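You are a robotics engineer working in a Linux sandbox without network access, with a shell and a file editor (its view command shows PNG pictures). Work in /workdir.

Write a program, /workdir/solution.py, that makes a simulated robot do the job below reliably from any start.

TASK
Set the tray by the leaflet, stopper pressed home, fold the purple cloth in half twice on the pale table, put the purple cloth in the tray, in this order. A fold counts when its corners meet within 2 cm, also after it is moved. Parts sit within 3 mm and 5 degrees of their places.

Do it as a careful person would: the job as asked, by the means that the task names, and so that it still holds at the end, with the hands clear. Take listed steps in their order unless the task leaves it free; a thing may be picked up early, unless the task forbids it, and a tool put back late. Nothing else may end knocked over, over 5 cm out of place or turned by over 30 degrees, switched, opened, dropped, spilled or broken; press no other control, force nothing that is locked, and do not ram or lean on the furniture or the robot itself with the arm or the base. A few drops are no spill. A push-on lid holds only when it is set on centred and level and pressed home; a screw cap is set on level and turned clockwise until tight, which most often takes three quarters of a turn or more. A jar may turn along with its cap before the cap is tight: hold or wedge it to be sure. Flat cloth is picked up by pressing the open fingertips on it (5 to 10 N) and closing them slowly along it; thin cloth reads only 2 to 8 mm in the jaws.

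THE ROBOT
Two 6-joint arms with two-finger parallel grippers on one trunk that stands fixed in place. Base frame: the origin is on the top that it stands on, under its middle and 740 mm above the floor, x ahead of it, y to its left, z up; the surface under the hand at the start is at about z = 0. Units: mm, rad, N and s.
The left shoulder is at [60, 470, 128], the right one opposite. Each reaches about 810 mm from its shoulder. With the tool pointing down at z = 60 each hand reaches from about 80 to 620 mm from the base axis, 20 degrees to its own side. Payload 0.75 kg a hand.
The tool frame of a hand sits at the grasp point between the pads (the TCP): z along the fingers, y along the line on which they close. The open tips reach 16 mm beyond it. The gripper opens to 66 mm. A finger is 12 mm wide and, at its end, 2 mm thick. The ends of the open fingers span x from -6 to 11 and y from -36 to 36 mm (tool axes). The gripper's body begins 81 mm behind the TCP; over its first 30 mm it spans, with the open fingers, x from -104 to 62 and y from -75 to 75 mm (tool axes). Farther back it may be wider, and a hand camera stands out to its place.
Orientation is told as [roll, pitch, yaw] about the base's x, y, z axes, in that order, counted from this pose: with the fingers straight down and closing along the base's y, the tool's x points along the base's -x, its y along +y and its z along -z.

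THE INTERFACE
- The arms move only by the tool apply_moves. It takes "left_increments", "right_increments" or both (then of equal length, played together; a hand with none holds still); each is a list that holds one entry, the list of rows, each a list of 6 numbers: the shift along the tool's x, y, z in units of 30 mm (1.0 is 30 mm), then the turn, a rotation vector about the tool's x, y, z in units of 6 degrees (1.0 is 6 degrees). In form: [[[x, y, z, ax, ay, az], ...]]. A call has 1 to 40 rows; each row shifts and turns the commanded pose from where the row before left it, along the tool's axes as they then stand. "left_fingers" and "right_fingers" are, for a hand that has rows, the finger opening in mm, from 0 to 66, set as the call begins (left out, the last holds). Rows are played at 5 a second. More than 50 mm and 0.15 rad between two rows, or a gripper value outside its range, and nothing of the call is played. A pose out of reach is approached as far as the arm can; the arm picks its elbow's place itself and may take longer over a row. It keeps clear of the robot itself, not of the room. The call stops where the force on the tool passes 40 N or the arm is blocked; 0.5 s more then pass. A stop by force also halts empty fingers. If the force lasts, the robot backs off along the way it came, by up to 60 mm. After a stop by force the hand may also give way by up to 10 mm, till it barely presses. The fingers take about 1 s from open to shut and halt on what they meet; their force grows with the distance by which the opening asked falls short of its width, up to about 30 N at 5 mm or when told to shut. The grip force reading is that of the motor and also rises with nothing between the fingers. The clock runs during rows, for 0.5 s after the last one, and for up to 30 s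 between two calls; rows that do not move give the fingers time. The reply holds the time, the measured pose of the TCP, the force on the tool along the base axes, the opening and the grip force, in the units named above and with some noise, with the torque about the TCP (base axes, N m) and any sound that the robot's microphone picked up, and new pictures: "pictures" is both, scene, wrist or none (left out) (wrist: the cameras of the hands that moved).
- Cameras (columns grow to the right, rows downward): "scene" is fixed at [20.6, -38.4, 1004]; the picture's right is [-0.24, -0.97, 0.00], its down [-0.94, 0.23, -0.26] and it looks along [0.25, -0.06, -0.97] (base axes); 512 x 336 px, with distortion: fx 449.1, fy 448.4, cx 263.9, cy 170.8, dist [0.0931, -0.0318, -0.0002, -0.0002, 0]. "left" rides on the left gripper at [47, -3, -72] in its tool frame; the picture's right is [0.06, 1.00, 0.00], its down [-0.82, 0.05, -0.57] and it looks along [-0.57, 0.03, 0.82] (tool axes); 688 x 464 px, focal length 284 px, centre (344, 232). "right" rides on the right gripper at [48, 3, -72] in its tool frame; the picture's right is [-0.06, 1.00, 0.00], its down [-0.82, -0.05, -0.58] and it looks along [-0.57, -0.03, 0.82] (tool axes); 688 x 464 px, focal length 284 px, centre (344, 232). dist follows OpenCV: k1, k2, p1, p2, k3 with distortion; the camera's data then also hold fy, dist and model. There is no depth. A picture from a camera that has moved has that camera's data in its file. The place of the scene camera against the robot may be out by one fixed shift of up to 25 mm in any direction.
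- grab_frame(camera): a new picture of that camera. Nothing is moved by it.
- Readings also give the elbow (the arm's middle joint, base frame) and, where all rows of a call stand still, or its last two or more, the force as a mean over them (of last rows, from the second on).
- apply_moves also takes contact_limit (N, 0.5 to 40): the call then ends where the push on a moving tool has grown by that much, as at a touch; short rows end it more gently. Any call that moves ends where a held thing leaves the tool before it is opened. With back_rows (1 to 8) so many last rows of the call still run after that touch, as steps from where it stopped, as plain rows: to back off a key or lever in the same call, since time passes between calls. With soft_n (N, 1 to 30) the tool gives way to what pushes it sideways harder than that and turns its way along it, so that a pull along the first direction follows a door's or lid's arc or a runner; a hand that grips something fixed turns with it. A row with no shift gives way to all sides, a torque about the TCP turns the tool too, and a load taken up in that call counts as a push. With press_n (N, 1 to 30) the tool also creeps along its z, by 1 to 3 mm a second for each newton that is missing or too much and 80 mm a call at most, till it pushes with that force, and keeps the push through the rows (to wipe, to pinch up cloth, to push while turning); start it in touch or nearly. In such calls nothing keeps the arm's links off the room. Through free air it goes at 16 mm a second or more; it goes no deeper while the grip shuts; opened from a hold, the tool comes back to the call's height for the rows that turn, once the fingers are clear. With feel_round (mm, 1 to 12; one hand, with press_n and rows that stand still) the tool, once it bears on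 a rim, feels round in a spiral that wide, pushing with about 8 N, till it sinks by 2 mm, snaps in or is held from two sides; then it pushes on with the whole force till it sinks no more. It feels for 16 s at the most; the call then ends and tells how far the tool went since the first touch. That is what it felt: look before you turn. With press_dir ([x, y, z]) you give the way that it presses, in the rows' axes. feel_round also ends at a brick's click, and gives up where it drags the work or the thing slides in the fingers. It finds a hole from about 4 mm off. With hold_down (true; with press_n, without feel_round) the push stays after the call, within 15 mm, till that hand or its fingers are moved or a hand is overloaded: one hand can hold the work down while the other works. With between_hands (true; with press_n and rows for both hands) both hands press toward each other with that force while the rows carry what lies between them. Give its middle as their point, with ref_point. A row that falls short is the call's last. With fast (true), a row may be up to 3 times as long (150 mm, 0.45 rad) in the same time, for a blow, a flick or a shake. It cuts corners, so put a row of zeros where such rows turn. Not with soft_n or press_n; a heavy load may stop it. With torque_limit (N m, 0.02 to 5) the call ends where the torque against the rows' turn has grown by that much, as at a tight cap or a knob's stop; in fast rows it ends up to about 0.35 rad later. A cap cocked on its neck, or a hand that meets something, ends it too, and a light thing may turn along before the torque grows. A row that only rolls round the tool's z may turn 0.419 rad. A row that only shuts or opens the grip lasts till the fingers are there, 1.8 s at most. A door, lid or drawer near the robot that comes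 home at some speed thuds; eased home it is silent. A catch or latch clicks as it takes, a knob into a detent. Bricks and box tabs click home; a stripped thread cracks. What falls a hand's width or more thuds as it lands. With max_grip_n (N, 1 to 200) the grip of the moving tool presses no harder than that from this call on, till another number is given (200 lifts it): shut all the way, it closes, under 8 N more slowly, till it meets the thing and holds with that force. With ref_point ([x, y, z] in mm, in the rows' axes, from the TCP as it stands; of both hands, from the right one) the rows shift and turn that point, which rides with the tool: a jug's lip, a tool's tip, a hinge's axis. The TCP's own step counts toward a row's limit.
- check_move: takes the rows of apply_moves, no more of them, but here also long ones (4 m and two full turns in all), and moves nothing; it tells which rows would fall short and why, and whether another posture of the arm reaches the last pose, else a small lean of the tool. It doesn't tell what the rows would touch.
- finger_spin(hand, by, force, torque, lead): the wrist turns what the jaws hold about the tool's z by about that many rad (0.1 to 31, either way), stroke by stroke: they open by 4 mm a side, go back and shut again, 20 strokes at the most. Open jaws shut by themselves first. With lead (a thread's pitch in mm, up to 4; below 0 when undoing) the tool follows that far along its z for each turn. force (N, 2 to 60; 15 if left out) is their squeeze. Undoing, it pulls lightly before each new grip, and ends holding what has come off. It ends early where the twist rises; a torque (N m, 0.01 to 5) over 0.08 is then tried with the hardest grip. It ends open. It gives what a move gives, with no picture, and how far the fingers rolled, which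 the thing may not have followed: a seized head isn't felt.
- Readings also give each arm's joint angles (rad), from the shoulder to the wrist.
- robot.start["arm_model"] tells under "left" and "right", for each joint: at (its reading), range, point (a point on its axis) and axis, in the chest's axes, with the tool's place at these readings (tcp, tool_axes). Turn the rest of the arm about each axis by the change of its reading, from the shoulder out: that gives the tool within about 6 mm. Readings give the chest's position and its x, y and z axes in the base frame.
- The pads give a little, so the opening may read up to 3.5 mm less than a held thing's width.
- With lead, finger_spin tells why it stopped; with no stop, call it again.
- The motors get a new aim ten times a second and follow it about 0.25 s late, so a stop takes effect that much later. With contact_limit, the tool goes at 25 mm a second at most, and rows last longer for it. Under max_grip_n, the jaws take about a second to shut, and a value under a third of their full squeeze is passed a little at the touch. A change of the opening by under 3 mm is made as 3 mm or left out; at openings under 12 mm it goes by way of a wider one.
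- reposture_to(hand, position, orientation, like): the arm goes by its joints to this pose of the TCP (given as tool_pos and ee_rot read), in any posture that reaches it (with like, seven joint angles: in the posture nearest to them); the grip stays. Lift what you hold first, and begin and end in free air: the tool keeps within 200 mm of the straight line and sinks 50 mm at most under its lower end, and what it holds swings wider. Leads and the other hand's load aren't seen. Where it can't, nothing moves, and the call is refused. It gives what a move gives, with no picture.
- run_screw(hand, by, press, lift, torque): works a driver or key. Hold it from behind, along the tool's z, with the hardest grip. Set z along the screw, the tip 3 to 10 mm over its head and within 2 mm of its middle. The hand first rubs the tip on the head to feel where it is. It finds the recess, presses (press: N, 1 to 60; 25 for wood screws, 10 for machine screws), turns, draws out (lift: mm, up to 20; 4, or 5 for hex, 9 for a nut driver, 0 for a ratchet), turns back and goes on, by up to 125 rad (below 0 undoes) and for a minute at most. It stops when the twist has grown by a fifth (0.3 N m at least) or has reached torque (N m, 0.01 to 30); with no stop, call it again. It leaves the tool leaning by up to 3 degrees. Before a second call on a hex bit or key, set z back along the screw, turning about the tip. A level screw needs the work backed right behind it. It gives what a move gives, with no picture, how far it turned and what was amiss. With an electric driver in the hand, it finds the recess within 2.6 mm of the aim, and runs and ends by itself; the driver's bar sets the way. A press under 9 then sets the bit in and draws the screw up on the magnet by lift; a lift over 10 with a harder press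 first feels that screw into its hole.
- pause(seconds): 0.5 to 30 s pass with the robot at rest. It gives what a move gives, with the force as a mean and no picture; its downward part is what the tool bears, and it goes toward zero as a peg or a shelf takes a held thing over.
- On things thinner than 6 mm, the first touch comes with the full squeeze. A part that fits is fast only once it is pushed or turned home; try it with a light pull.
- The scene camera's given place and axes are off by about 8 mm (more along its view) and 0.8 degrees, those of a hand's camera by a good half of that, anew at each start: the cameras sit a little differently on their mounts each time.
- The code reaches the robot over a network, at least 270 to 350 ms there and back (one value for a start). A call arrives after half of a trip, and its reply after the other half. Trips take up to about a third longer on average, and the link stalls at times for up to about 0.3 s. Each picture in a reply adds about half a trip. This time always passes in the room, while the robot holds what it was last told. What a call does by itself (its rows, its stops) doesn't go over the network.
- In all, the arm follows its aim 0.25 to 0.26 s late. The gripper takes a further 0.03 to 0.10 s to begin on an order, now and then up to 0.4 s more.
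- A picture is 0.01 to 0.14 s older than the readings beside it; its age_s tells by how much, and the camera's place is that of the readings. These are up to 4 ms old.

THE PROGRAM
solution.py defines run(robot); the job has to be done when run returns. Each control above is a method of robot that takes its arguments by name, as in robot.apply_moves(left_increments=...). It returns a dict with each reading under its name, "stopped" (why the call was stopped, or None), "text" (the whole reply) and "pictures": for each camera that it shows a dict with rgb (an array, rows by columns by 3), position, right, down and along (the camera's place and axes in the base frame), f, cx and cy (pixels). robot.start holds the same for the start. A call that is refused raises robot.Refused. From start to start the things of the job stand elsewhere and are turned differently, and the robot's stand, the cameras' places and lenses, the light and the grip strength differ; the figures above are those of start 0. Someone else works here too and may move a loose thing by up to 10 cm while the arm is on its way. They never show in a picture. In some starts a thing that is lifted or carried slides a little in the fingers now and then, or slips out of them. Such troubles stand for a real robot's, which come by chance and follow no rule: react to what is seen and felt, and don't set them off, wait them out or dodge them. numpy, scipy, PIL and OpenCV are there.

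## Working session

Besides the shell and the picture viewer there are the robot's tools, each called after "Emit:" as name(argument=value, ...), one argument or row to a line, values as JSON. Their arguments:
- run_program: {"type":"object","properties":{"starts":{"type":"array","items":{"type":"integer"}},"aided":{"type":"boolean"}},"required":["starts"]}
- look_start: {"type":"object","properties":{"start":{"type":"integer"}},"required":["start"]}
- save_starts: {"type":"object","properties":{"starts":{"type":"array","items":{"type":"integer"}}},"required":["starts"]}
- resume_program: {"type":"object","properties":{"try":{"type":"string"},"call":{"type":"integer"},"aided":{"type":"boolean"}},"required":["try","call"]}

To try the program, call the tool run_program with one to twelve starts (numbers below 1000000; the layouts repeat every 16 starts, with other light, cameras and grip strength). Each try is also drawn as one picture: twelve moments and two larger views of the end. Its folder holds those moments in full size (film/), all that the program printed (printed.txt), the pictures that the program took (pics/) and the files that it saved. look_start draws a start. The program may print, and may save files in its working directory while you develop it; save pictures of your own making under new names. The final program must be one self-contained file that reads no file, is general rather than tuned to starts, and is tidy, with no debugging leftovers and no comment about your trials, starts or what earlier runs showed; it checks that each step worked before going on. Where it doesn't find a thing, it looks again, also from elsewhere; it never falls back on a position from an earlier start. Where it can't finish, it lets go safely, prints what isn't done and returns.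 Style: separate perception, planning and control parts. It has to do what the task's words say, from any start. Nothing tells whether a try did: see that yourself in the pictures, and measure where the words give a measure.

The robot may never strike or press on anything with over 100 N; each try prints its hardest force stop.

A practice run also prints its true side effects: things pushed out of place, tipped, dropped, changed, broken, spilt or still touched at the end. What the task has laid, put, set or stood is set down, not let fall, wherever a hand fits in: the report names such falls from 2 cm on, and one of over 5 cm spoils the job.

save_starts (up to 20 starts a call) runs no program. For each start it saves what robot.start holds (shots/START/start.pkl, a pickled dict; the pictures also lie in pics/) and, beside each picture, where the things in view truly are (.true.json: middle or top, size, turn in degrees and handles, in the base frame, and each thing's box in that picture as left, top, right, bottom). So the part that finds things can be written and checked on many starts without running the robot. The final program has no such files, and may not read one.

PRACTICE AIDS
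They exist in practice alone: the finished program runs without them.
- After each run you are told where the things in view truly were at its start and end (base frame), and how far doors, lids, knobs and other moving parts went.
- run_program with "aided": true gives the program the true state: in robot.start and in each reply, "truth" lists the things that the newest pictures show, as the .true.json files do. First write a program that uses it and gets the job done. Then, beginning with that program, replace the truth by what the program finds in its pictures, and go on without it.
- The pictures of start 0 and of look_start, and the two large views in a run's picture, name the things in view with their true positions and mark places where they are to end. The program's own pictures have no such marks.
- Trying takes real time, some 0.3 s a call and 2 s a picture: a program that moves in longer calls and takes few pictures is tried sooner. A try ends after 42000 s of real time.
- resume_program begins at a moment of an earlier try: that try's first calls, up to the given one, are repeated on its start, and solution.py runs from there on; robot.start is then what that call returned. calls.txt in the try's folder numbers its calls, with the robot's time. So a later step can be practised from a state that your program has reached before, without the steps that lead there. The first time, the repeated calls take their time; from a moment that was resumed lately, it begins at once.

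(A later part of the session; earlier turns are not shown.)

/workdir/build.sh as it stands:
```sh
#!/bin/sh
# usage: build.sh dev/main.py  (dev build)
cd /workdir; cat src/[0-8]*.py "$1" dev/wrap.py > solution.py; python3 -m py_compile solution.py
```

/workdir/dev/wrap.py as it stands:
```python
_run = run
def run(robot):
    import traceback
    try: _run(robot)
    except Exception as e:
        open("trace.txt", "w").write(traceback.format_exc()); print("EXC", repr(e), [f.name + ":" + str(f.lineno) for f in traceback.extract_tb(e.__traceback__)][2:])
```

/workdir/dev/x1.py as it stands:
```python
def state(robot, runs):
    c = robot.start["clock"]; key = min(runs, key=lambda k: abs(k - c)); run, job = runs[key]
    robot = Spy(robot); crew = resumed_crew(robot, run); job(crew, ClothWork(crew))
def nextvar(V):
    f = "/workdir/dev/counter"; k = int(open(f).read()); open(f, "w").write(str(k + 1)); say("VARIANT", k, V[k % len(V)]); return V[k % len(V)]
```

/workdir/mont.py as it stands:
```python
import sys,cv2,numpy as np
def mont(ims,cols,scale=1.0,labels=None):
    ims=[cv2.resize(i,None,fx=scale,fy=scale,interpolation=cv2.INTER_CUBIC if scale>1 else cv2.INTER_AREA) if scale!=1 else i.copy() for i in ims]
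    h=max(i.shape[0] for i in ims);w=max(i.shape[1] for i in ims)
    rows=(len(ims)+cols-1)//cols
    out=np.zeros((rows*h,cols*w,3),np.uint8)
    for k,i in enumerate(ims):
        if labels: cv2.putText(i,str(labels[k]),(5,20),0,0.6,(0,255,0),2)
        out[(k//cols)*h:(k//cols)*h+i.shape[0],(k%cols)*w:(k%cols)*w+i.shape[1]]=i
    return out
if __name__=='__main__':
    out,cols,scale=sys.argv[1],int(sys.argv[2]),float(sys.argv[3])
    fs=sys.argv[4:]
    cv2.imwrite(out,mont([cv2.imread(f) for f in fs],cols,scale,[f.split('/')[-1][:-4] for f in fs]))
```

```bash
cd /workdir; for d in runs/04[34]*; do echo $d; grep -E "VARIANT|pinch|one|tent|down|shut|two|hung|sheet 2" $d/log.txt | cut -d' ' -f3- | sed 's/ open.*//; s/[()]//g' | cut -c1-150; done; python3 mont.py v/a.png 4 0.6 runs/043*/d*_{one,tent,down,two}_*.png runs/043*/d*Tover.png | tail -1
```

```text
runs/043_start35
VARIANT 0 air 45 32 50 7
pinch left 50 [0.4 -0.8 2.0] 8.3 8 4.4 4
one cloth 126 -18 1 127 -16 2 411 -27 2 412 -31 1
tent 4 cloth 141 -11 1 143 -9 2 396 -20 2 397 -23 1
down [269 -6.0 6.6] cloth 144 -11 1 145 -9 2 395 -20 2 395 -23 1
shut 2.8
two 2.8 cloth 168 -24 1 170 -22 2 371 -30 2 371 -33 1
hung 2 [213 -12.6 161] cloth 182 -130 71 176 -120 76 203 -138 74 198 -140 74
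sheet 2 [354 -73] [4.0 -3.5] 14.7 0.842 [4.7 6.1 4.2 3.9] [4.5 3.2 4.3 2.7] TRUE pairs 2 3 max 12
runs/044_start35
VARIANT 1 press 45 32 50 0
pinch left 50 [1.3 -3.4 2.3] 8.4 4.9 2.8 2.4
one cloth 134 0 1 136 2 2 417 13 2 419 9 1
tent 2.4 cloth 138 23 1 140 25 2 413 29 2 416 25 1
pinch right 50 [1.4 2.9 4.7] 9.6 7.9 4 3.6
two 3.6 cloth 153 13 1 156 14 2 397 13 2 399 10 1
hung 2 [215 -11.6 163] cloth 214 -115 48 203 -109 50 231 -93 35 217 -96 33
sheet 2 [348 -38] [0.5 20.5] -4.14 0.618 [32 18.5 3.7 6.6] [24.5 8.6 2.6 13.1] TRUE pairs 4 7 max 33
```

View /workdir/v/a.png

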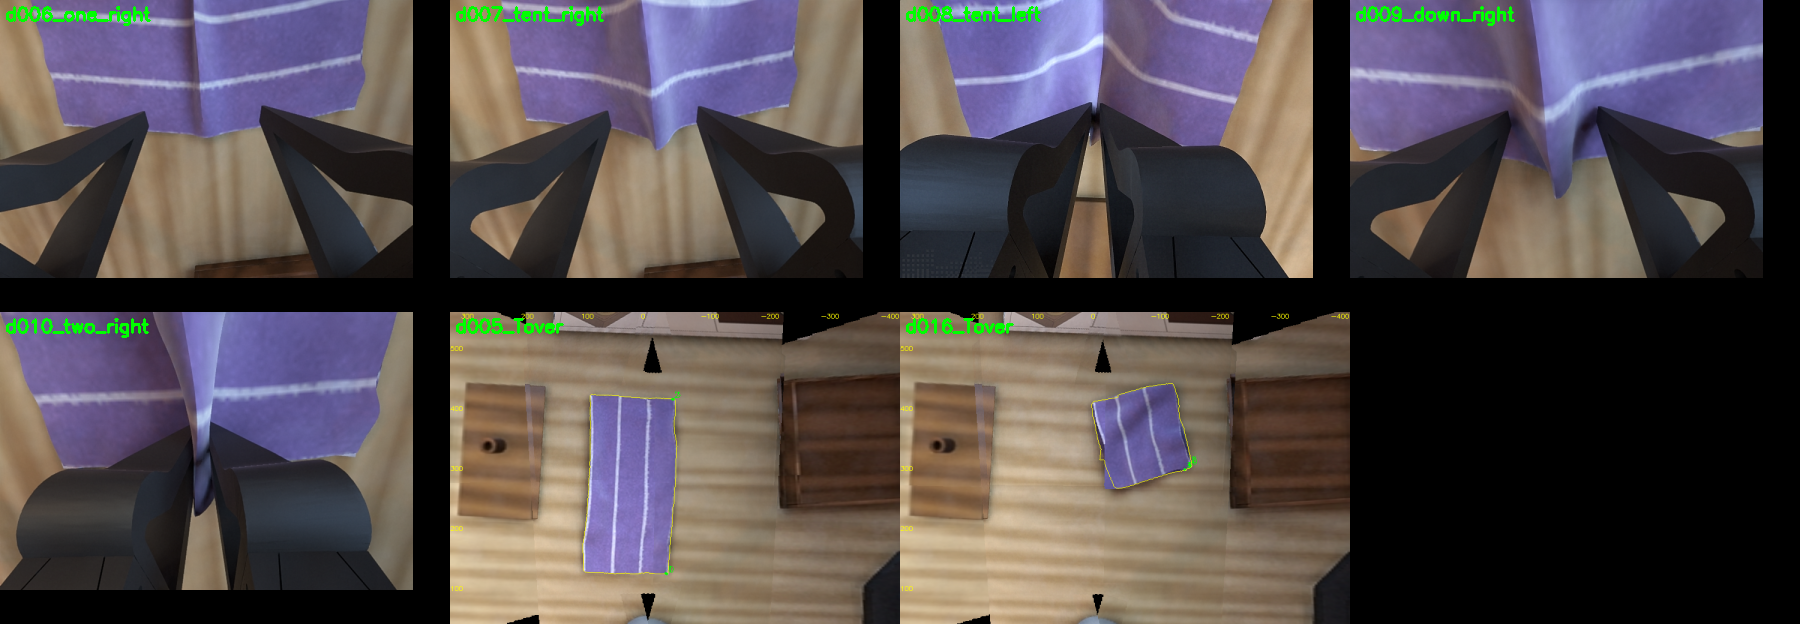

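```bash
cd /workdir; python3 mont.py v/a.png 4 0.55 runs/044*/d*_{one,tent,two}_*.png runs/044*/d01*Tover.png runs/044*/d01[34]_over* | tail -1; ls runs/044*/film
```

```text
00_568s.png
01_568s.png
02_599s.png
03_599s.png
04_599s.png
05_599s.png
06_627s.png
07_627s.png
08_627s.png
09_627s.png
10_649s.png
11_649s.png
```

View /workdir/v/a.png

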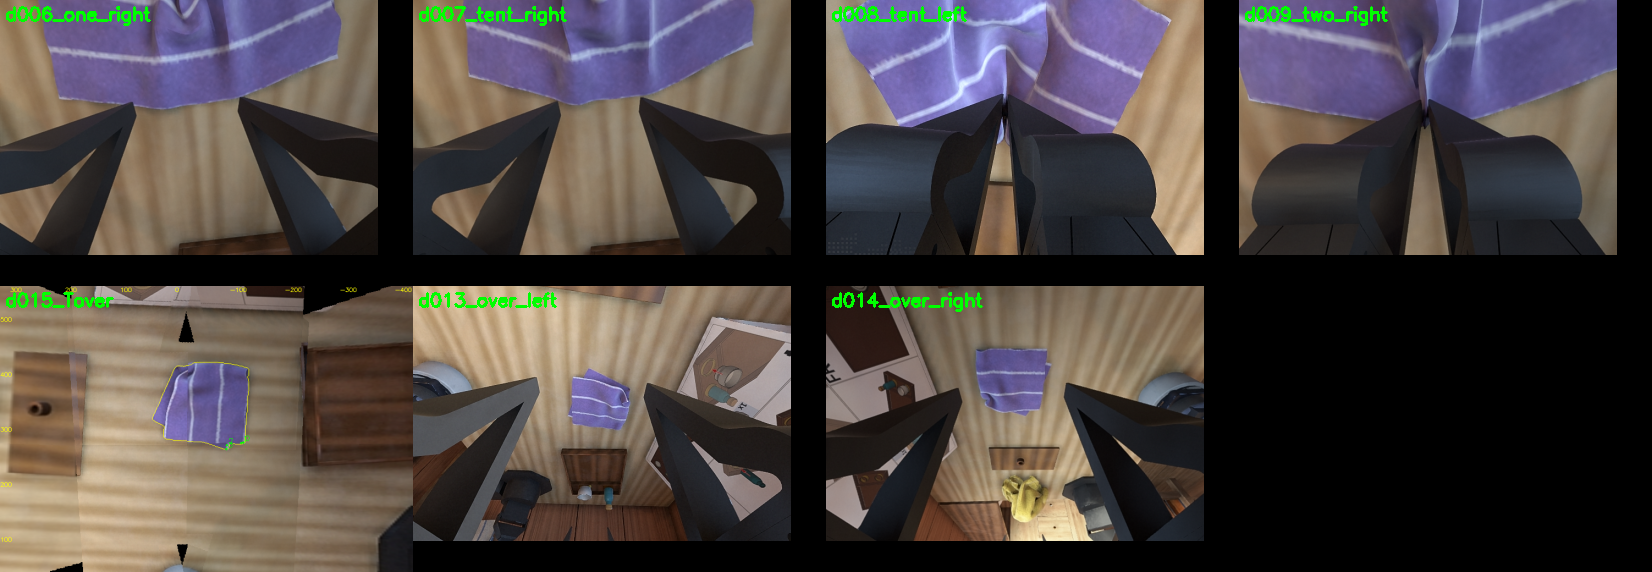

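```bash
cd /workdir && wc -l src/*.py && cat build.sh
```

```text
   176 src/10_geometry.py
   288 src/20_calibration.py
   368 src/25_parts_seeing.py
   220 src/30_cloth_seeing.py
   253 src/40_planning.py
   187 src/45_cloth_planning.py
   220 src/60_control.py
   129 src/65_crew.py
   298 src/70_tray_work.py
   376 src/75_cloth_work.py
    74 src/85_dev.py
    14 src/86_common.py
    39 src/90_main.py
  2642 total
#!/bin/sh
# usage: build.sh dev/main.py  (dev build)
cd /workdir; cat src/[0-8]*.py "$1" dev/wrap.py > solution.py; python3 -m py_compile solution.py
```

```bash
cd /workdir && cat src/75_cloth_work.py
```

```text
# =============================================================================
# Control: the cloth
# =============================================================================

@dataclass
class Hold:
    """A hand's pinch on the cloth."""
    axes: np.ndarray    # of the hand when it pinched
    body: float         # heading from the pinch into the cloth at that time
    span: float         # the opening for letting go

    def axes_for(self, body):
        """The hand's axes at which the cloth leaves the pinch toward a heading."""
        return turn((body - self.body) * UP) @ self.axes


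class ClothWork:
    """Spreads the cloth, folds it twice and lays it in the tray."""

    def __init__(self, crew):
        self.crew, self.rig, self.arms, self.room = crew, crew.rig, crew.arms, crew.room
        self.holds = {}
        self.attempts = 0

    @property
    def centre(self):
        return work_centre(self.room)

    # ---- looking -------------------------------------------------------------

    def overview(self):
        """The cloth from above, from four places over the work area."""
        views, (x, y) = [], self.centre
        self.rise(HANDS)
        for ahead in (-70, 60):
            self.rig.move({hand: Pose(np.array([x + ahead, y + 150 * side, 245]),
                                      hand_axes(-side * np.pi / 2, 0.08)) for hand, side in SIDE.items()},
                          fingers=dict.fromkeys(HANDS, FULL_OPEN), rest=2, pictures="wrist")
            views += [self.rig.picture(hand) for hand in HANDS]
        [keep(v, "over") for v in views]; show_top(TopView(views), "Tover"); say("overview", cl())  #D
        return TopView(views)

    def wide_view(self):
        """The cloth wherever it lies."""
        self.crew.park(*HANDS)
        return TopView(self.crew.look_round(SURVEY))

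    def close_view(self, hand, xy, yaw, height=120):
        """The cloth round a place, from one hand."""
        pose = leaning(self.room, self.arms[hand], at(xy - 25 * along(yaw), height), hand_axes(yaw))
        return TopView([self.crew.look(hand, pose, opening=FULL_OPEN)], self.room.level(xy) + 1.5)

    def tray_view(self):
        """The cloth in the tray."""
        box, arm = self.room.compartment, self.arms["right"]
        stands = [leaning(self.room, arm, at(box.centre - 30 * along(yaw), 170), hand_axes(yaw))
                  for yaw in (1.7, 0.3, -1.1)]
        return TopView([self.crew.look("right", stand, opening=FULL_OPEN) for stand in stands],
                       TRAY_FLOOR + 2.5)

    # ---- handling ------------------------------------------------------------

    def rise(self, hands, level=110):
        low = {hand: raised(self.arms[hand], self.arms[hand].pose, level) for hand in hands
               if self.arms[hand].pose.p[2] < level - 10}
        if low:
            self.rig.move(low)

    def touch_down(self, poses, span):
        """Presses open finger tips on the cloth. Returns the poses that are then commanded."""
        def lifted(heights):
            return {hand: pose.shifted(heights[hand] * UP) for hand, pose in poses.items()}

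        self.rig.move({hand: route(self.room, self.arms[hand], pose, hand_points(span))
                       for hand, pose in lifted(dict.fromkeys(poses, 60)).items()},
                      fingers=dict.fromkeys(poses, span))
        self.rig.move(lifted(dict.fromkeys(poses, 25)))
        self.rig.settle(lifted(dict.fromkeys(poses, 25)), 1.0, 2)
        depths = dict.fromkeys(poses, -1.5)
        for _ in range(5):
            pressed = lifted(depths)
            self.rig.move(pressed, step=10, touching=True)
            lags = {hand: self.arms[hand].pose.p[2] - pressed[hand].p[2] for hand in poses}
            light = [hand for hand in poses
                     if lags[hand] < 2 or lags[hand] < 5.5 and self.arms[hand].force[2] < 6]
            if not light:
                break
            for hand in light:
                depths[hand] -= max(3.2 - lags[hand], 1.5)
        return pressed

    def lift_off(self, poses):
        """Lifts shut fingers just clear of the table. Returns the hands that hold cloth."""
        for _ in range(3):
            if not self.rig.move({hand: pose.shifted(10 * UP) for hand, pose in poses.items()}, step=8,
                                 rest=4, fingers=dict.fromkeys(poses, 0), touching=True):
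                break
        for hand in poses:
            self.arms[hand].rebase(None, None)
        return [hand for hand in poses if self.arms[hand].opening > 1.0]

    def pinch(self, poses, span):
        """Pinches the cloth up with one hand or both. Returns the hands that hold it."""
        self.touch_down(poses, span)
        t0 = DEV["clock"]; down = [(self.arms[h].tips - poses[h].apply(TIPS), self.arms[h].force[2]) for h in poses]  #D
        self.rig.fingers(dict.fromkeys(poses, 0), rows=2)
        first = [self.arms[h].opening for h in poses]  #D
        holding = self.lift_off(poses)
        say("pinch", list(poses), span, down, DEV["clock"] - t0, first, [self.arms[h].opening for h in poses])  #D
        return holding

    def take(self, hand, xy, body, at_tip, prefer=None):
        """Looks closely and pinches the cloth at a tip, across the line that halves it, or near xy."""
        arm = self.arms[hand]
        for span in (40, 44, 50, 56):
            yaw = pinch_pose(self.room, arm, xy + 25 * at_tip * along(body), body, prefer)[1]
            top = self.close_view(hand, xy + 25 * at_tip * along(body), yaw)
            if at_tip:
                xy = top.tip(-along(body), xy)
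            spot = top.pinch_spot(xy, body, span, 5 if at_tip else 7)
            show_top(top, "aim", [spot], box=(max(0, int(xy[0]) - 90), max(0, int(xy[0]) - 90) + 180, int(xy[1]) - 90, int(xy[1]) + 90))  #D
            if elbow_room(self.room, spot) < span / 2 + 8:
                break
            pose, prefer = pinch_pose(self.room, arm, spot, body, yaw)
            if self.pinch({hand: pose}, span):
                self.holds[hand] = Hold(hand_axes(prefer), body, span)
                return
        raise Setback("the cloth cannot be pinched up")

    def carry(self, paths, bodies, step=20, rest=1):
        """Moves the pinches through points; the cloth is to leave them toward the given headings."""
        self.rig.move({hand: [leaning(self.room, self.arms[hand], point, self.holds[hand].axes_for(body))
                              for point, body in zip(points, np.broadcast_to(bodies[hand], len(points)))]
                       for hand, points in paths.items()}, step=step, rest=rest)
        say("holding", [(h, self.arms[h].opening, self.arms[h].grip) for h in paths])  #D
        if any(self.arms[hand].opening < 1.0 for hand in paths):
            raise Setback("the cloth has slipped out of the fingers")

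    def drape(self, folds, width):
        """Lifts the crease that the hands hold `width` apart, lays the cloth down by it and lets go."""
        left, right = (self.arms[hand].tips[:2] for hand in HANDS)
        lifts, lays = plan_drape(self.room, folds).stations((left + right) / 2, heading(left - right))
        for stations, step, rest in ((lifts, 20, 5), (lays, 15, 1)):
            self.carry({hand: [point + at(side * width / 2 * along(across), 0) for point, across in stations]
                        for hand, side in SIDE.items()},
                       {hand: [across + np.pi * (side > 0) for _, across in stations]
                        for hand, side in SIDE.items()}, step, rest)
            say("hung" if rest > 1 else "laid", folds, self.arms["left"].tips, cl()); rest > 1 and scene(self.rig, "hung")  #D
        self.release(HANDS)

    def release(self, hands, press=True):
        """Lets go and draws back; with `press`, the tips open along the table."""
        if press:
            self.rig.move({hand: tips_at(at(self.arms[hand].tips, 0.0), self.arms[hand].pose.R)
                           for hand in hands}, step=8, touching=True)
        self.rig.fingers({hand: self.holds.pop(hand).span for hand in hands}, rows=2)
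        self.rig.move({hand: raised(self.arms[hand], backed_off(self.arms[hand].pose, 70), 0)
                       for hand in hands}, step=20)

    def lay_aside(self):
        """After a setback: lowers what the hands still hold over the work area, and lets go."""
        (x, y), self.holds = self.centre, {}
        holding = [hand for hand, arm in self.arms.items() if arm.shut and 0.6 < arm.opening < 14]
        try:
            if len(holding) == 1 and self.arms[holding[0]].tips[2] > 40:
                hand, arm = holding[0], self.arms[holding[0]]
                self.crew.park(OTHER[hand])
                axes, end = hand_axes(arm.pose.yaw), (x, y + 70 * SIDE[hand])
                points = at(arm.tips, max(arm.tips[2], 300)), at(end, 300), at(end, 50)
                self.rig.move({hand: [leaning(self.room, arm, point, axes) for point in points]}, step=20)
        except Setback:
            pass
        self.crew.put_everything_down()

    def move_off(self, part):
        """Lifts the heap off a part, or just away if the part is unknown, and lowers it elsewhere."""
        room, heap = self.room, self.room.cloth
        if not len(heap.base):
            raise Setback("the cloth cannot be seen")
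        near = heap.base.mean(0) if part is None else part.centre[:2]
        spots = heap.base[(heap.distance(at_level(heap.base, 28)) < 2)
                          & (room.clearance(at_level(heap.base, 30)) > 28)]
        xy = min(spots if len(spots) else heap.base, key=lambda spot: dist(spot, near))
        hand = "left" if xy[1] > -10 else "right"
        self.crew.park(OTHER[hand])
        line = heading(near - xy)
        try:
            pose, yaw = pinch_pose(room, self.arms[hand], xy, line)
        except Setback:
            line = self.arms[hand].bearing(xy)
            pose, yaw = pinch_pose(room, self.arms[hand], xy, line)
        if not (self.pinch({hand: pose}, 40) or self.pinch({hand: pose}, 50)):
            raise Setback("the cloth cannot be pinched up")
        self.holds[hand] = Hold(hand_axes(yaw), line, 44)
        places, gaps = room.free_spots((250, 400), (-140, 80), cloth=False)
        gaps = np.minimum(gaps, np.linalg.norm(places - near, axis=1) - 30)
        place = places[np.argmax(np.minimum(gaps, 130) + 0.15 * places[:, 0])]
        self.carry({hand: [at(xy, 160), at(xy, 340), at(place, 370)]}, {hand: line}, 20, 3)
        self.carry({hand: [at(place, 200), at(place, 55)]}, {hand: line})
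        self.release([hand], False)

    # ---- spreading -----------------------------------------------------------

    def stretch_out(self, hand):
        """Lays the cloth out in a line by one pinch. Returns a view, its far tip and its length."""
        side, (x, y), arm = SIDE[hand], self.centre, self.arms[hand]
        body = {hand: -side * np.pi / 2}
        start, end = np.array([x - 30, y - side * 110]), np.array([x - 30, y + side * 300])
        self.crew.park(OTHER[hand])
        lift = 300 if self.room.tray.aside(arm.tips) < -10 and arm.tips[2] < 35 else 120
        self.carry({hand: [at(arm.tips, lift), at((x - 30, y), 420)]}, body, 30, 4)
        self.carry({hand: laying_path(start, end, 375, 50)}, body, 25)
        top = self.close_view(OTHER[hand], end - (0, side * 290), side * np.pi / 2, 200)
        tip = top.tip((0, -side))
        show_top(top, "Tline", [tip]); say("line", hand, dist(tip, arm.tips[:2]) + 0.5 * arm.tips[2], cl())  #D
        return top, tip, dist(tip, arm.tips[:2]) + 0.5 * arm.tips[2]

    def take_second_hem(self, hand):
        """With the cloth held near two opposite corners, one hand changes to a corner between them.

        Laid down by both pinches, the cloth trails that corner. Returns whether the hand has it.
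        """
        other, side, (x, y) = OTHER[hand], SIDE[hand], self.centre
        half = dist(self.arms[hand].tips, self.arms[other].tips) / 2
        lanes, bodies = {hand: y + side * half, other: y - side * half}, {hand: -side * 1.9, other: side * 2.4}
        self.carry({name: [at((x, lane), 260)] for name, lane in lanes.items()}, bodies, 25, 4)
        self.carry({name: laying_path(np.array([115, lanes[name]]), np.array([x + 130, lanes[name]]), 210, height)
                    for name, height in ((hand, 20), (other, 42))}, bodies)
        self.release([hand], False)
        top = self.close_view(hand, np.array([x - 70, y + side * 15]), -side * 0.6, 200)
        corner = top.corner(top.tip((-1, 0)))
        grip = hem_grip(top, corner, side * np.pi / 2)
        show_top(top, "Tpair", [corner.point]); say("pair", dist(corner.point, self.arms[other].tips[:2]), cl())  #D
        if not (grip and 250 < dist(corner.point, self.arms[other].tips[:2]) < 310):
            return False
        self.take(hand, *grip, False, grip[1])
        return True

    def spread(self, top):
        """Goes hand over hand until it holds a crease along one hem, and lays the cloth open by it."""
        grips = first_grips(self.room, self.arms, top)
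        if not grips:
            raise Setback("the cloth lies where the fingers cannot take it")
        first = grips[self.attempts // 2 % min(len(grips), 3)]
        hand = first.hand
        show_top(top, "Tfirst", [first.xy]); say("SPREAD", self.attempts, hand, first.xy, first.at_tip, len(grips), cl())  #D
        self.crew.park(OTHER[hand])
        self.take(hand, first.xy, first.body, first.at_tip)
        for _ in range(8):
            top, tip, length = self.stretch_out(hand)
            grip = length > 330 and hem_grip(top, top.corner(tip), 0.0)
            if grip:
                self.take(OTHER[hand], *grip, False, grip[1])
                if self.take_second_hem(hand):
                    return self.drape(0, CLOTH - 26)
            else:
                self.release([hand], False)
                self.crew.park(hand)
                self.take(OTHER[hand], tip, top.inward(tip, 60), True)
            hand = OTHER[hand]
        raise Setback("no two corners of the cloth can be found")

    # ---- folding and stowing -------------------------------------------------

    def still_there(self, top, poses):
        """Brings the hands over their poses and looks whether the cloth lies as it did."""
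        self.rig.move({hand: pose.shifted(60 * UP) for hand, pose in poses.items()}, pictures="wrist")
        [keep(self.rig.picture(hand), "hover") for hand in poses]  #D
        return TopView([self.rig.picture(hand) for hand in poses]).agrees_with(top)

    def fold(self, top, sheet, folds):
        """Lays the cloth anew so that it has so many folds; with none, it is turned over.

        Returns False if it has been left lying, because it was moved or a pinch has failed.
        """
        ends = crease_ends(self.room, top, sheet, folds)
        poses, span = crease_poses(self.room, self.arms, ends), 44 if folds < 2 else 50
        for hand, pose in poses.items():
            self.crew.travel(hand, pose.shifted((0, SIDE[hand] * 110, 90)), opening=FULL_OPEN)
        if self.still_there(top, poses):
            for _ in range(3):
                empty = {hand: pose for hand, pose in poses.items() if hand not in self.holds}
                for hand in self.pinch(empty, span) if empty else []:
                    self.holds[hand] = Hold(poses[hand].R, heading(ends[OTHER[hand]] - ends[hand]), span)
        taken = len(self.holds) == 2
        if taken:
            self.drape(folds, dist(*ends.values()) - 2)
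        elif self.holds:
            self.release(list(self.holds))
        self.rig.move({hand: raised(arm, arm.pose.shifted((0, SIDE[hand] * 100, 0)), 130)
                       for hand, arm in self.arms.items()})
        return taken

    def scoop(self, pose, outward, span):
        """Clamps all layers of a fold: the inner finger stays put and the outer one sweeps the edge up."""
        arm = self.arms["right"]
        anchor, lead = pose.apply(TIPS)[:2] - span / 2 * along(outward), 0.0
        down = self.touch_down({"right": pose}, span)["right"]
        for opening in np.linspace(span, 14, 5)[1:]:
            goal = down.shifted(at(((opening - span) / 2 - lead) * along(outward), 0))
            self.rig.move({"right": goal}, fingers={"right": opening}, touching=True)
            creep = (arm.tips[:2] - anchor) @ along(outward) - arm.opening / 2
            lead = np.clip(lead + 0.7 * creep, -4, 6)
            say("step", arm.opening, creep, arm.tips[2], arm.force)  #D
        goal = goal.shifted(at(-4 * along(outward), 0))
        self.rig.move({"right": goal}, fingers={"right": 0}, touching=True, rest=4)
        self.rig.fingers({"right": 0}, rows=2)
        self.lift_off({"right": arm.pose})
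        keep(self.rig.look("right"), "scoop"); say("scooped", arm.opening, spread(), cl())  #D

    def stow(self, top, sheet, depth):
        """Carries the packet by its last fold into the tray. Returns False if it is still on the table."""
        arm, span = self.arms["right"], depth + 9
        pose, yaw = scoop_pose(self.room, arm, top.edge(sheet.centre, along(sheet.yaw)), sheet.yaw, depth, span)
        self.crew.park("left")
        self.crew.travel("right", pose.shifted(70 * UP), opening=FULL_OPEN)
        if not self.still_there(top, {"right": pose}):
            return False
        self.scoop(pose, sheet.yaw, span)
        body, xy = sheet.yaw + np.pi, arm.tips[:2]
        self.holds["right"] = Hold(hand_axes(yaw), body, 24)
        if not 2.6 < arm.opening < 5.6:
            self.release(["right"], False)
            return False
        self.carry({"right": [at(xy + 30 * along(body), 70), at(xy + 100 * along(body), 185)]},
                   {"right": body}, 15, 3)
        path, body = stowing_path(self.room)
        self.carry({"right": path[:1]}, {"right": body}, 15, 6)
        say("over", spread(), cl())  #D
        self.carry({"right": path[1:]}, {"right": body}, 15)
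        say("laid", spread(), cl())  #D
        self.release(["right"], False)
        return True

    def is_stowed(self):
        """Whether the cloth lies within the compartment, with the outline of a good double fold."""
        top = self.tray_view()
        show_top(top, "Ttray", box=(40, 560, -520, 230)); say("tray", cl())  #D
        return bool(top.folded(2)) and self.room.compartment.aside(top.outline).max() < 3

    def fold_and_stow(self, top, before_stowing):
        """One attempt, from cloth in any state. Returns None if it is done, else a view of the cloth."""
        self.spread(top)
        folds, depths = 0, [26, 22, 29]
        for _ in range(7):
            top = self.overview()
            sheet, clean = (top.folded(folds), True) if folds else top.opened()
            if not sheet or not depths:
                return top
            if not clean:
                self.fold(top, sheet, 0)
            elif folds < 2:
                folds += self.fold(top, sheet, folds + 1)
            else:
                before_stowing()
                if self.stow(top, sheet, depths.pop(0)):
                    return None if self.is_stowed() else self.wide_view()
        return self.overview()

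    def do(self, before_stowing):
        """Starts afresh from spreading until the folded cloth is seen in the tray."""
        top = None
        for self.attempts in range(12):
            if self.attempts >= DEV["attempts"]: break  #D
            self.room.cloth = None
            try:
                top = self.fold_and_stow(top or self.wide_view(), before_stowing)
                if top is None:
                    return
            except Setback:
                say("SETBACK", sys.exc_info()[1])  #D
                self.lay_aside()
                top = None
        raise Unfinished("the cloth is not folded twice and in the tray")
```

```bash
cd /workdir && cat src/45_cloth_planning.py
```

```text
# =============================================================================
# Planning: the cloth
# =============================================================================

def work_centre(room):
    """The middle of the free stretch of table on which the cloth is spread."""
    centres = lattice([min(275.0, room.leaflet.foot - 195)], np.arange(-140.0, 80.0, 5.0))
    points = at_level(centres[:, None] + lattice(*[np.linspace(-0.5, 0.5, 7) * CLOTH] * 2), 5)
    gaps = np.minimum(room.tray.distance(points), room.board.distance(points) + 10).min(1)
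    return centres[np.argmax(np.minimum(gaps, 45) - 0.1 * np.abs(centres[:, 1]))]


def leaning(room, arm, point, axes):
    """The tool pose with the tips at a point, swung from `axes` no more than reach and room ask."""
    best, best_gap, bearing = None, -np.inf, arm.bearing(point)
    for lean in np.arange(0.0, 1.5, 0.05):
        for toward in (bearing, bearing + np.pi, heading(-point), 0.0)[:4 if 0 < lean < 0.7 else 1]:
            pose = tips_at(point, turn(lean * at(along(toward - np.pi / 2), 0)) @ axes)
            if arm.margin(pose) > 0.11:
                gap = room.clearance(pose.apply(HAND_BODY)).min()
                if gap > 20:
                    return pose
                if gap > best_gap + 2:
                    best, best_gap = pose, gap
    if best_gap < 3:
        raise Setback(f"the {arm.name} hand cannot reach {np.round(point)}")
    return best


def pinch_pose(room, arm, xy, line, prefer=None):
    """The pose for a pinch at xy with the tool's x along a line, of the two ways round the better.

    Returns it with its yaw.
    """
    prefer = arm.bearing(xy) if prefer is None else prefer
    nearest = prefer + wrap(line - prefer, np.pi)
    level = max(room.level(xy + aside * along(line + np.pi / 2)) for aside in (-22, 0, 22))
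    for yaw in (nearest, nearest - np.pi * np.sign(nearest - arm.bearing(xy))):
        for lean in np.arange(0.0, 0.9, 0.05):
            toward = yaw + np.pi * (np.cos(yaw - arm.bearing(xy)) < 0)
            pose = tips_at(at(xy, level), hand_axes(yaw, lean, toward))
            if (min(arm.margin(pose), arm.margin(pose.shifted(70 * UP))) > 0.1
                    and room.clearance(pose.apply(HAND_BODY)).min() > 10):
                return pose, yaw
    raise Setback(f"the {arm.name} hand cannot pinch at {np.round(xy)}")


def elbow_room(room, spots):
    """The room for a pinch at spots: on the table, on the board or in the tray's compartment."""
    return np.maximum(room.clearance(at_level(spots, 18), board=False), -room.compartment.aside(spots))


@dataclass
class FirstGrip:
    hand: str
    xy: np.ndarray
    body: float
    at_tip: bool


def first_grips(room, arms, top):
    """Places at which cloth in any state can be lifted: clean corners first, then tips, then any."""
    middle, choices = work_centre(room), []
    tips = [top.tip(along(angle)) for angle in np.radians(np.arange(0, 360, 15))]
    tips = [tip for k, tip in enumerate(tips) if k == 0 or dist(tip, tips[k - 1]) > 12]
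    inner = top.spots[::97][top.sample(top.depth, top.spots[::97]) > min(24, 0.8 * top.depth.max())]
    inner = inner[np.argsort(-elbow_room(room, inner))][:40:8]
    for at_tip, xy in [(True, tip) for tip in tips] + [(False, spot) for spot in inner]:
        hand = "left" if xy[1] > middle[1] else "right"
        body = top.inward(xy, 60) if at_tip else arms[hand].bearing(xy)
        spot = xy + 28 * at_tip * along(body)
        try:
            pose = pinch_pose(room, arms[hand], spot, body)[0]
        except Setback:
            continue
        if elbow_room(room, spot) > 42:
            merit = (at_tip + 2 * (at_tip and top.is_corner(xy)) - angle_between(pose.R[:, 2], -UP)
                     - dist(spot, middle + (0, 80 * SIDE[hand])) / 300)
            choices.append((merit, FirstGrip(hand, xy, body, at_tip)))
    return [grip for _, grip in sorted(choices, key=lambda choice: -choice[0])]


def hem_grip(top, corner, toward):
    """The place for a flap's crease on one hem of a corner, and the heading from it into the cloth.

    None if that hem does not lie straight.
    """
    way, inward = corner.hem(toward)
    line = corner.point + (FLAP + np.arange(-20, 21, 4))[:, None] * along(way)
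    say("hem", top.sample(top.depth, line), top.sample(top.depth, [corner.point]))  #D
    if np.abs(top.sample(top.depth, line)).max() > 8:
        return None
    return corner.point + FLAP * along(way), inward


def laying_path(start, end, length, height):
    """Points for laying down what hangs `length` below the tips, from `start` to `end`.

    The hem is brushed along the table first, so that it trails and does not curl under.
    """
    way = end - start
    brush = min(1 - (length - 45 - height + 12) / np.linalg.norm(way), 0.5)
    shares = [0, brush] + list(np.linspace(brush, 1, 6)[1:])
    heights = [length + 8, length - 45] + list(np.linspace(length - 45, height, 6)[1:])
    return [at(start, length + 30)] + [at(start + share * way, z) for share, z in zip(shares, heights)]


@dataclass
class Drape:
    """Both hands lift a crease by its ends, and lay what hangs from it down from `start` to `end`."""
    start: np.ndarray
    end: np.ndarray
    length: float       # of what hangs below the finger tips
    across: float       # heading from the right hand to the left while they lay

    def stations(self, middle, across):
        """The crease's middle and heading on the way up from where it lies, and on the way down."""
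        lays = laying_path(self.start, self.end, self.length, 8)
        lays.append(at(self.end + 18 * unit(self.end - self.start), 6))
        points = np.linspace(at(middle, self.length + 45), lays[0], 7)
        headings = across + np.linspace(0, wrap(self.across - across), 7)
        return [(at(middle, 60), across), *zip(points, headings)], [(point, self.across) for point in lays[1:]]


def closed_side(room):
    """The side toward which the first fold is laid."""
    return "left" if work_centre(room)[1] > -25 else "right"


def plan_drape(room, folds):
    """How the cloth is laid that is to have so many folds.

    Open, it is laid ahead; then to one side; then ahead, within easy reach of the right arm.
    """
    centre, side = work_centre(room), SIDE[closed_side(room)]
    if folds == 0:
        return Drape(np.array([85, centre[1]]), centre + (105, 0), CLOTH - 40, np.pi / 2)
    if folds == 1:
        return Drape(centre - (0, 100 * side), centre + (0, 95 * side), CLOTH / 2 - 15, np.pi * (side < 0))
    start, end = (np.array([centre[0] + x, max(centre[1] - 70, -60)]) for x in (-60, 120))
    return Drape(start, end, CLOTH / 2 - 15, np.pi / 2)


def crease_ends(room, top, sheet, folds):
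    """Where the hands pinch the crease that gives so many folds; for none, that of a flap."""
    ahead = (FLAP, CLOTH / 2, sheet.size[0] / 2)[folds] - sheet.size[0] / 2
    ends = {}
    for hand, side in SIDE.items():
        outward = along(sheet.yaw + side * np.pi / 2)
        inset = 10 if folds < 2 else 15 if hand == closed_side(room) else 21
        ends[hand] = top.edge(sheet.point(ahead, 0), outward) - inset * outward
    show_top(top, "Tends", list(ends.values()))  #D
    return ends


def crease_poses(room, arms, ends):
    """Poses for pinching both ends of a crease. Hands that are close together lean apart."""
    poses = {}
    for hand, xy in ends.items():
        inward = heading(ends[OTHER[hand]] - xy)
        if dist(*ends.values()) > 200:
            poses[hand] = pinch_pose(room, arms[hand], xy, inward, inward)[0]
        else:
            twist = wrap(inward + np.pi - arms[hand].bearing(xy - (45, 0)))
            yaw = inward + np.pi - twist + np.clip(twist, -2.85, 2.85)
            poses[hand] = tips_at(at(xy, 0), hand_axes(yaw, 0.3, yaw + np.pi))
    return poses


def scoop_pose(room, arm, edge, outward, depth, span):
    """The pose that has one finger tip `depth` within an edge and the other, a little lower, outside.

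    Returns it with its yaw.
    """
    xy = edge + (span / 2 - depth) * along(outward)
    pose, yaw = pinch_pose(room, arm, xy, outward + np.pi / 2)
    return tips_at(at(xy, 1.5), turn(4 / span * at(along(outward + np.pi / 2), 0)) @ pose.R), yaw


def stowing_path(room):
    """Points for laying the hanging packet into the compartment, and the heading in which it trails."""
    box = room.compartment
    way = wrap(box.yaw, np.pi / 2)
    return [at(box.centre + ahead * along(way), z)
            for ahead, z in ((-85, 180), (-62, 142), (0, 92), (66, 24), (80, 17))], way + np.pi
```

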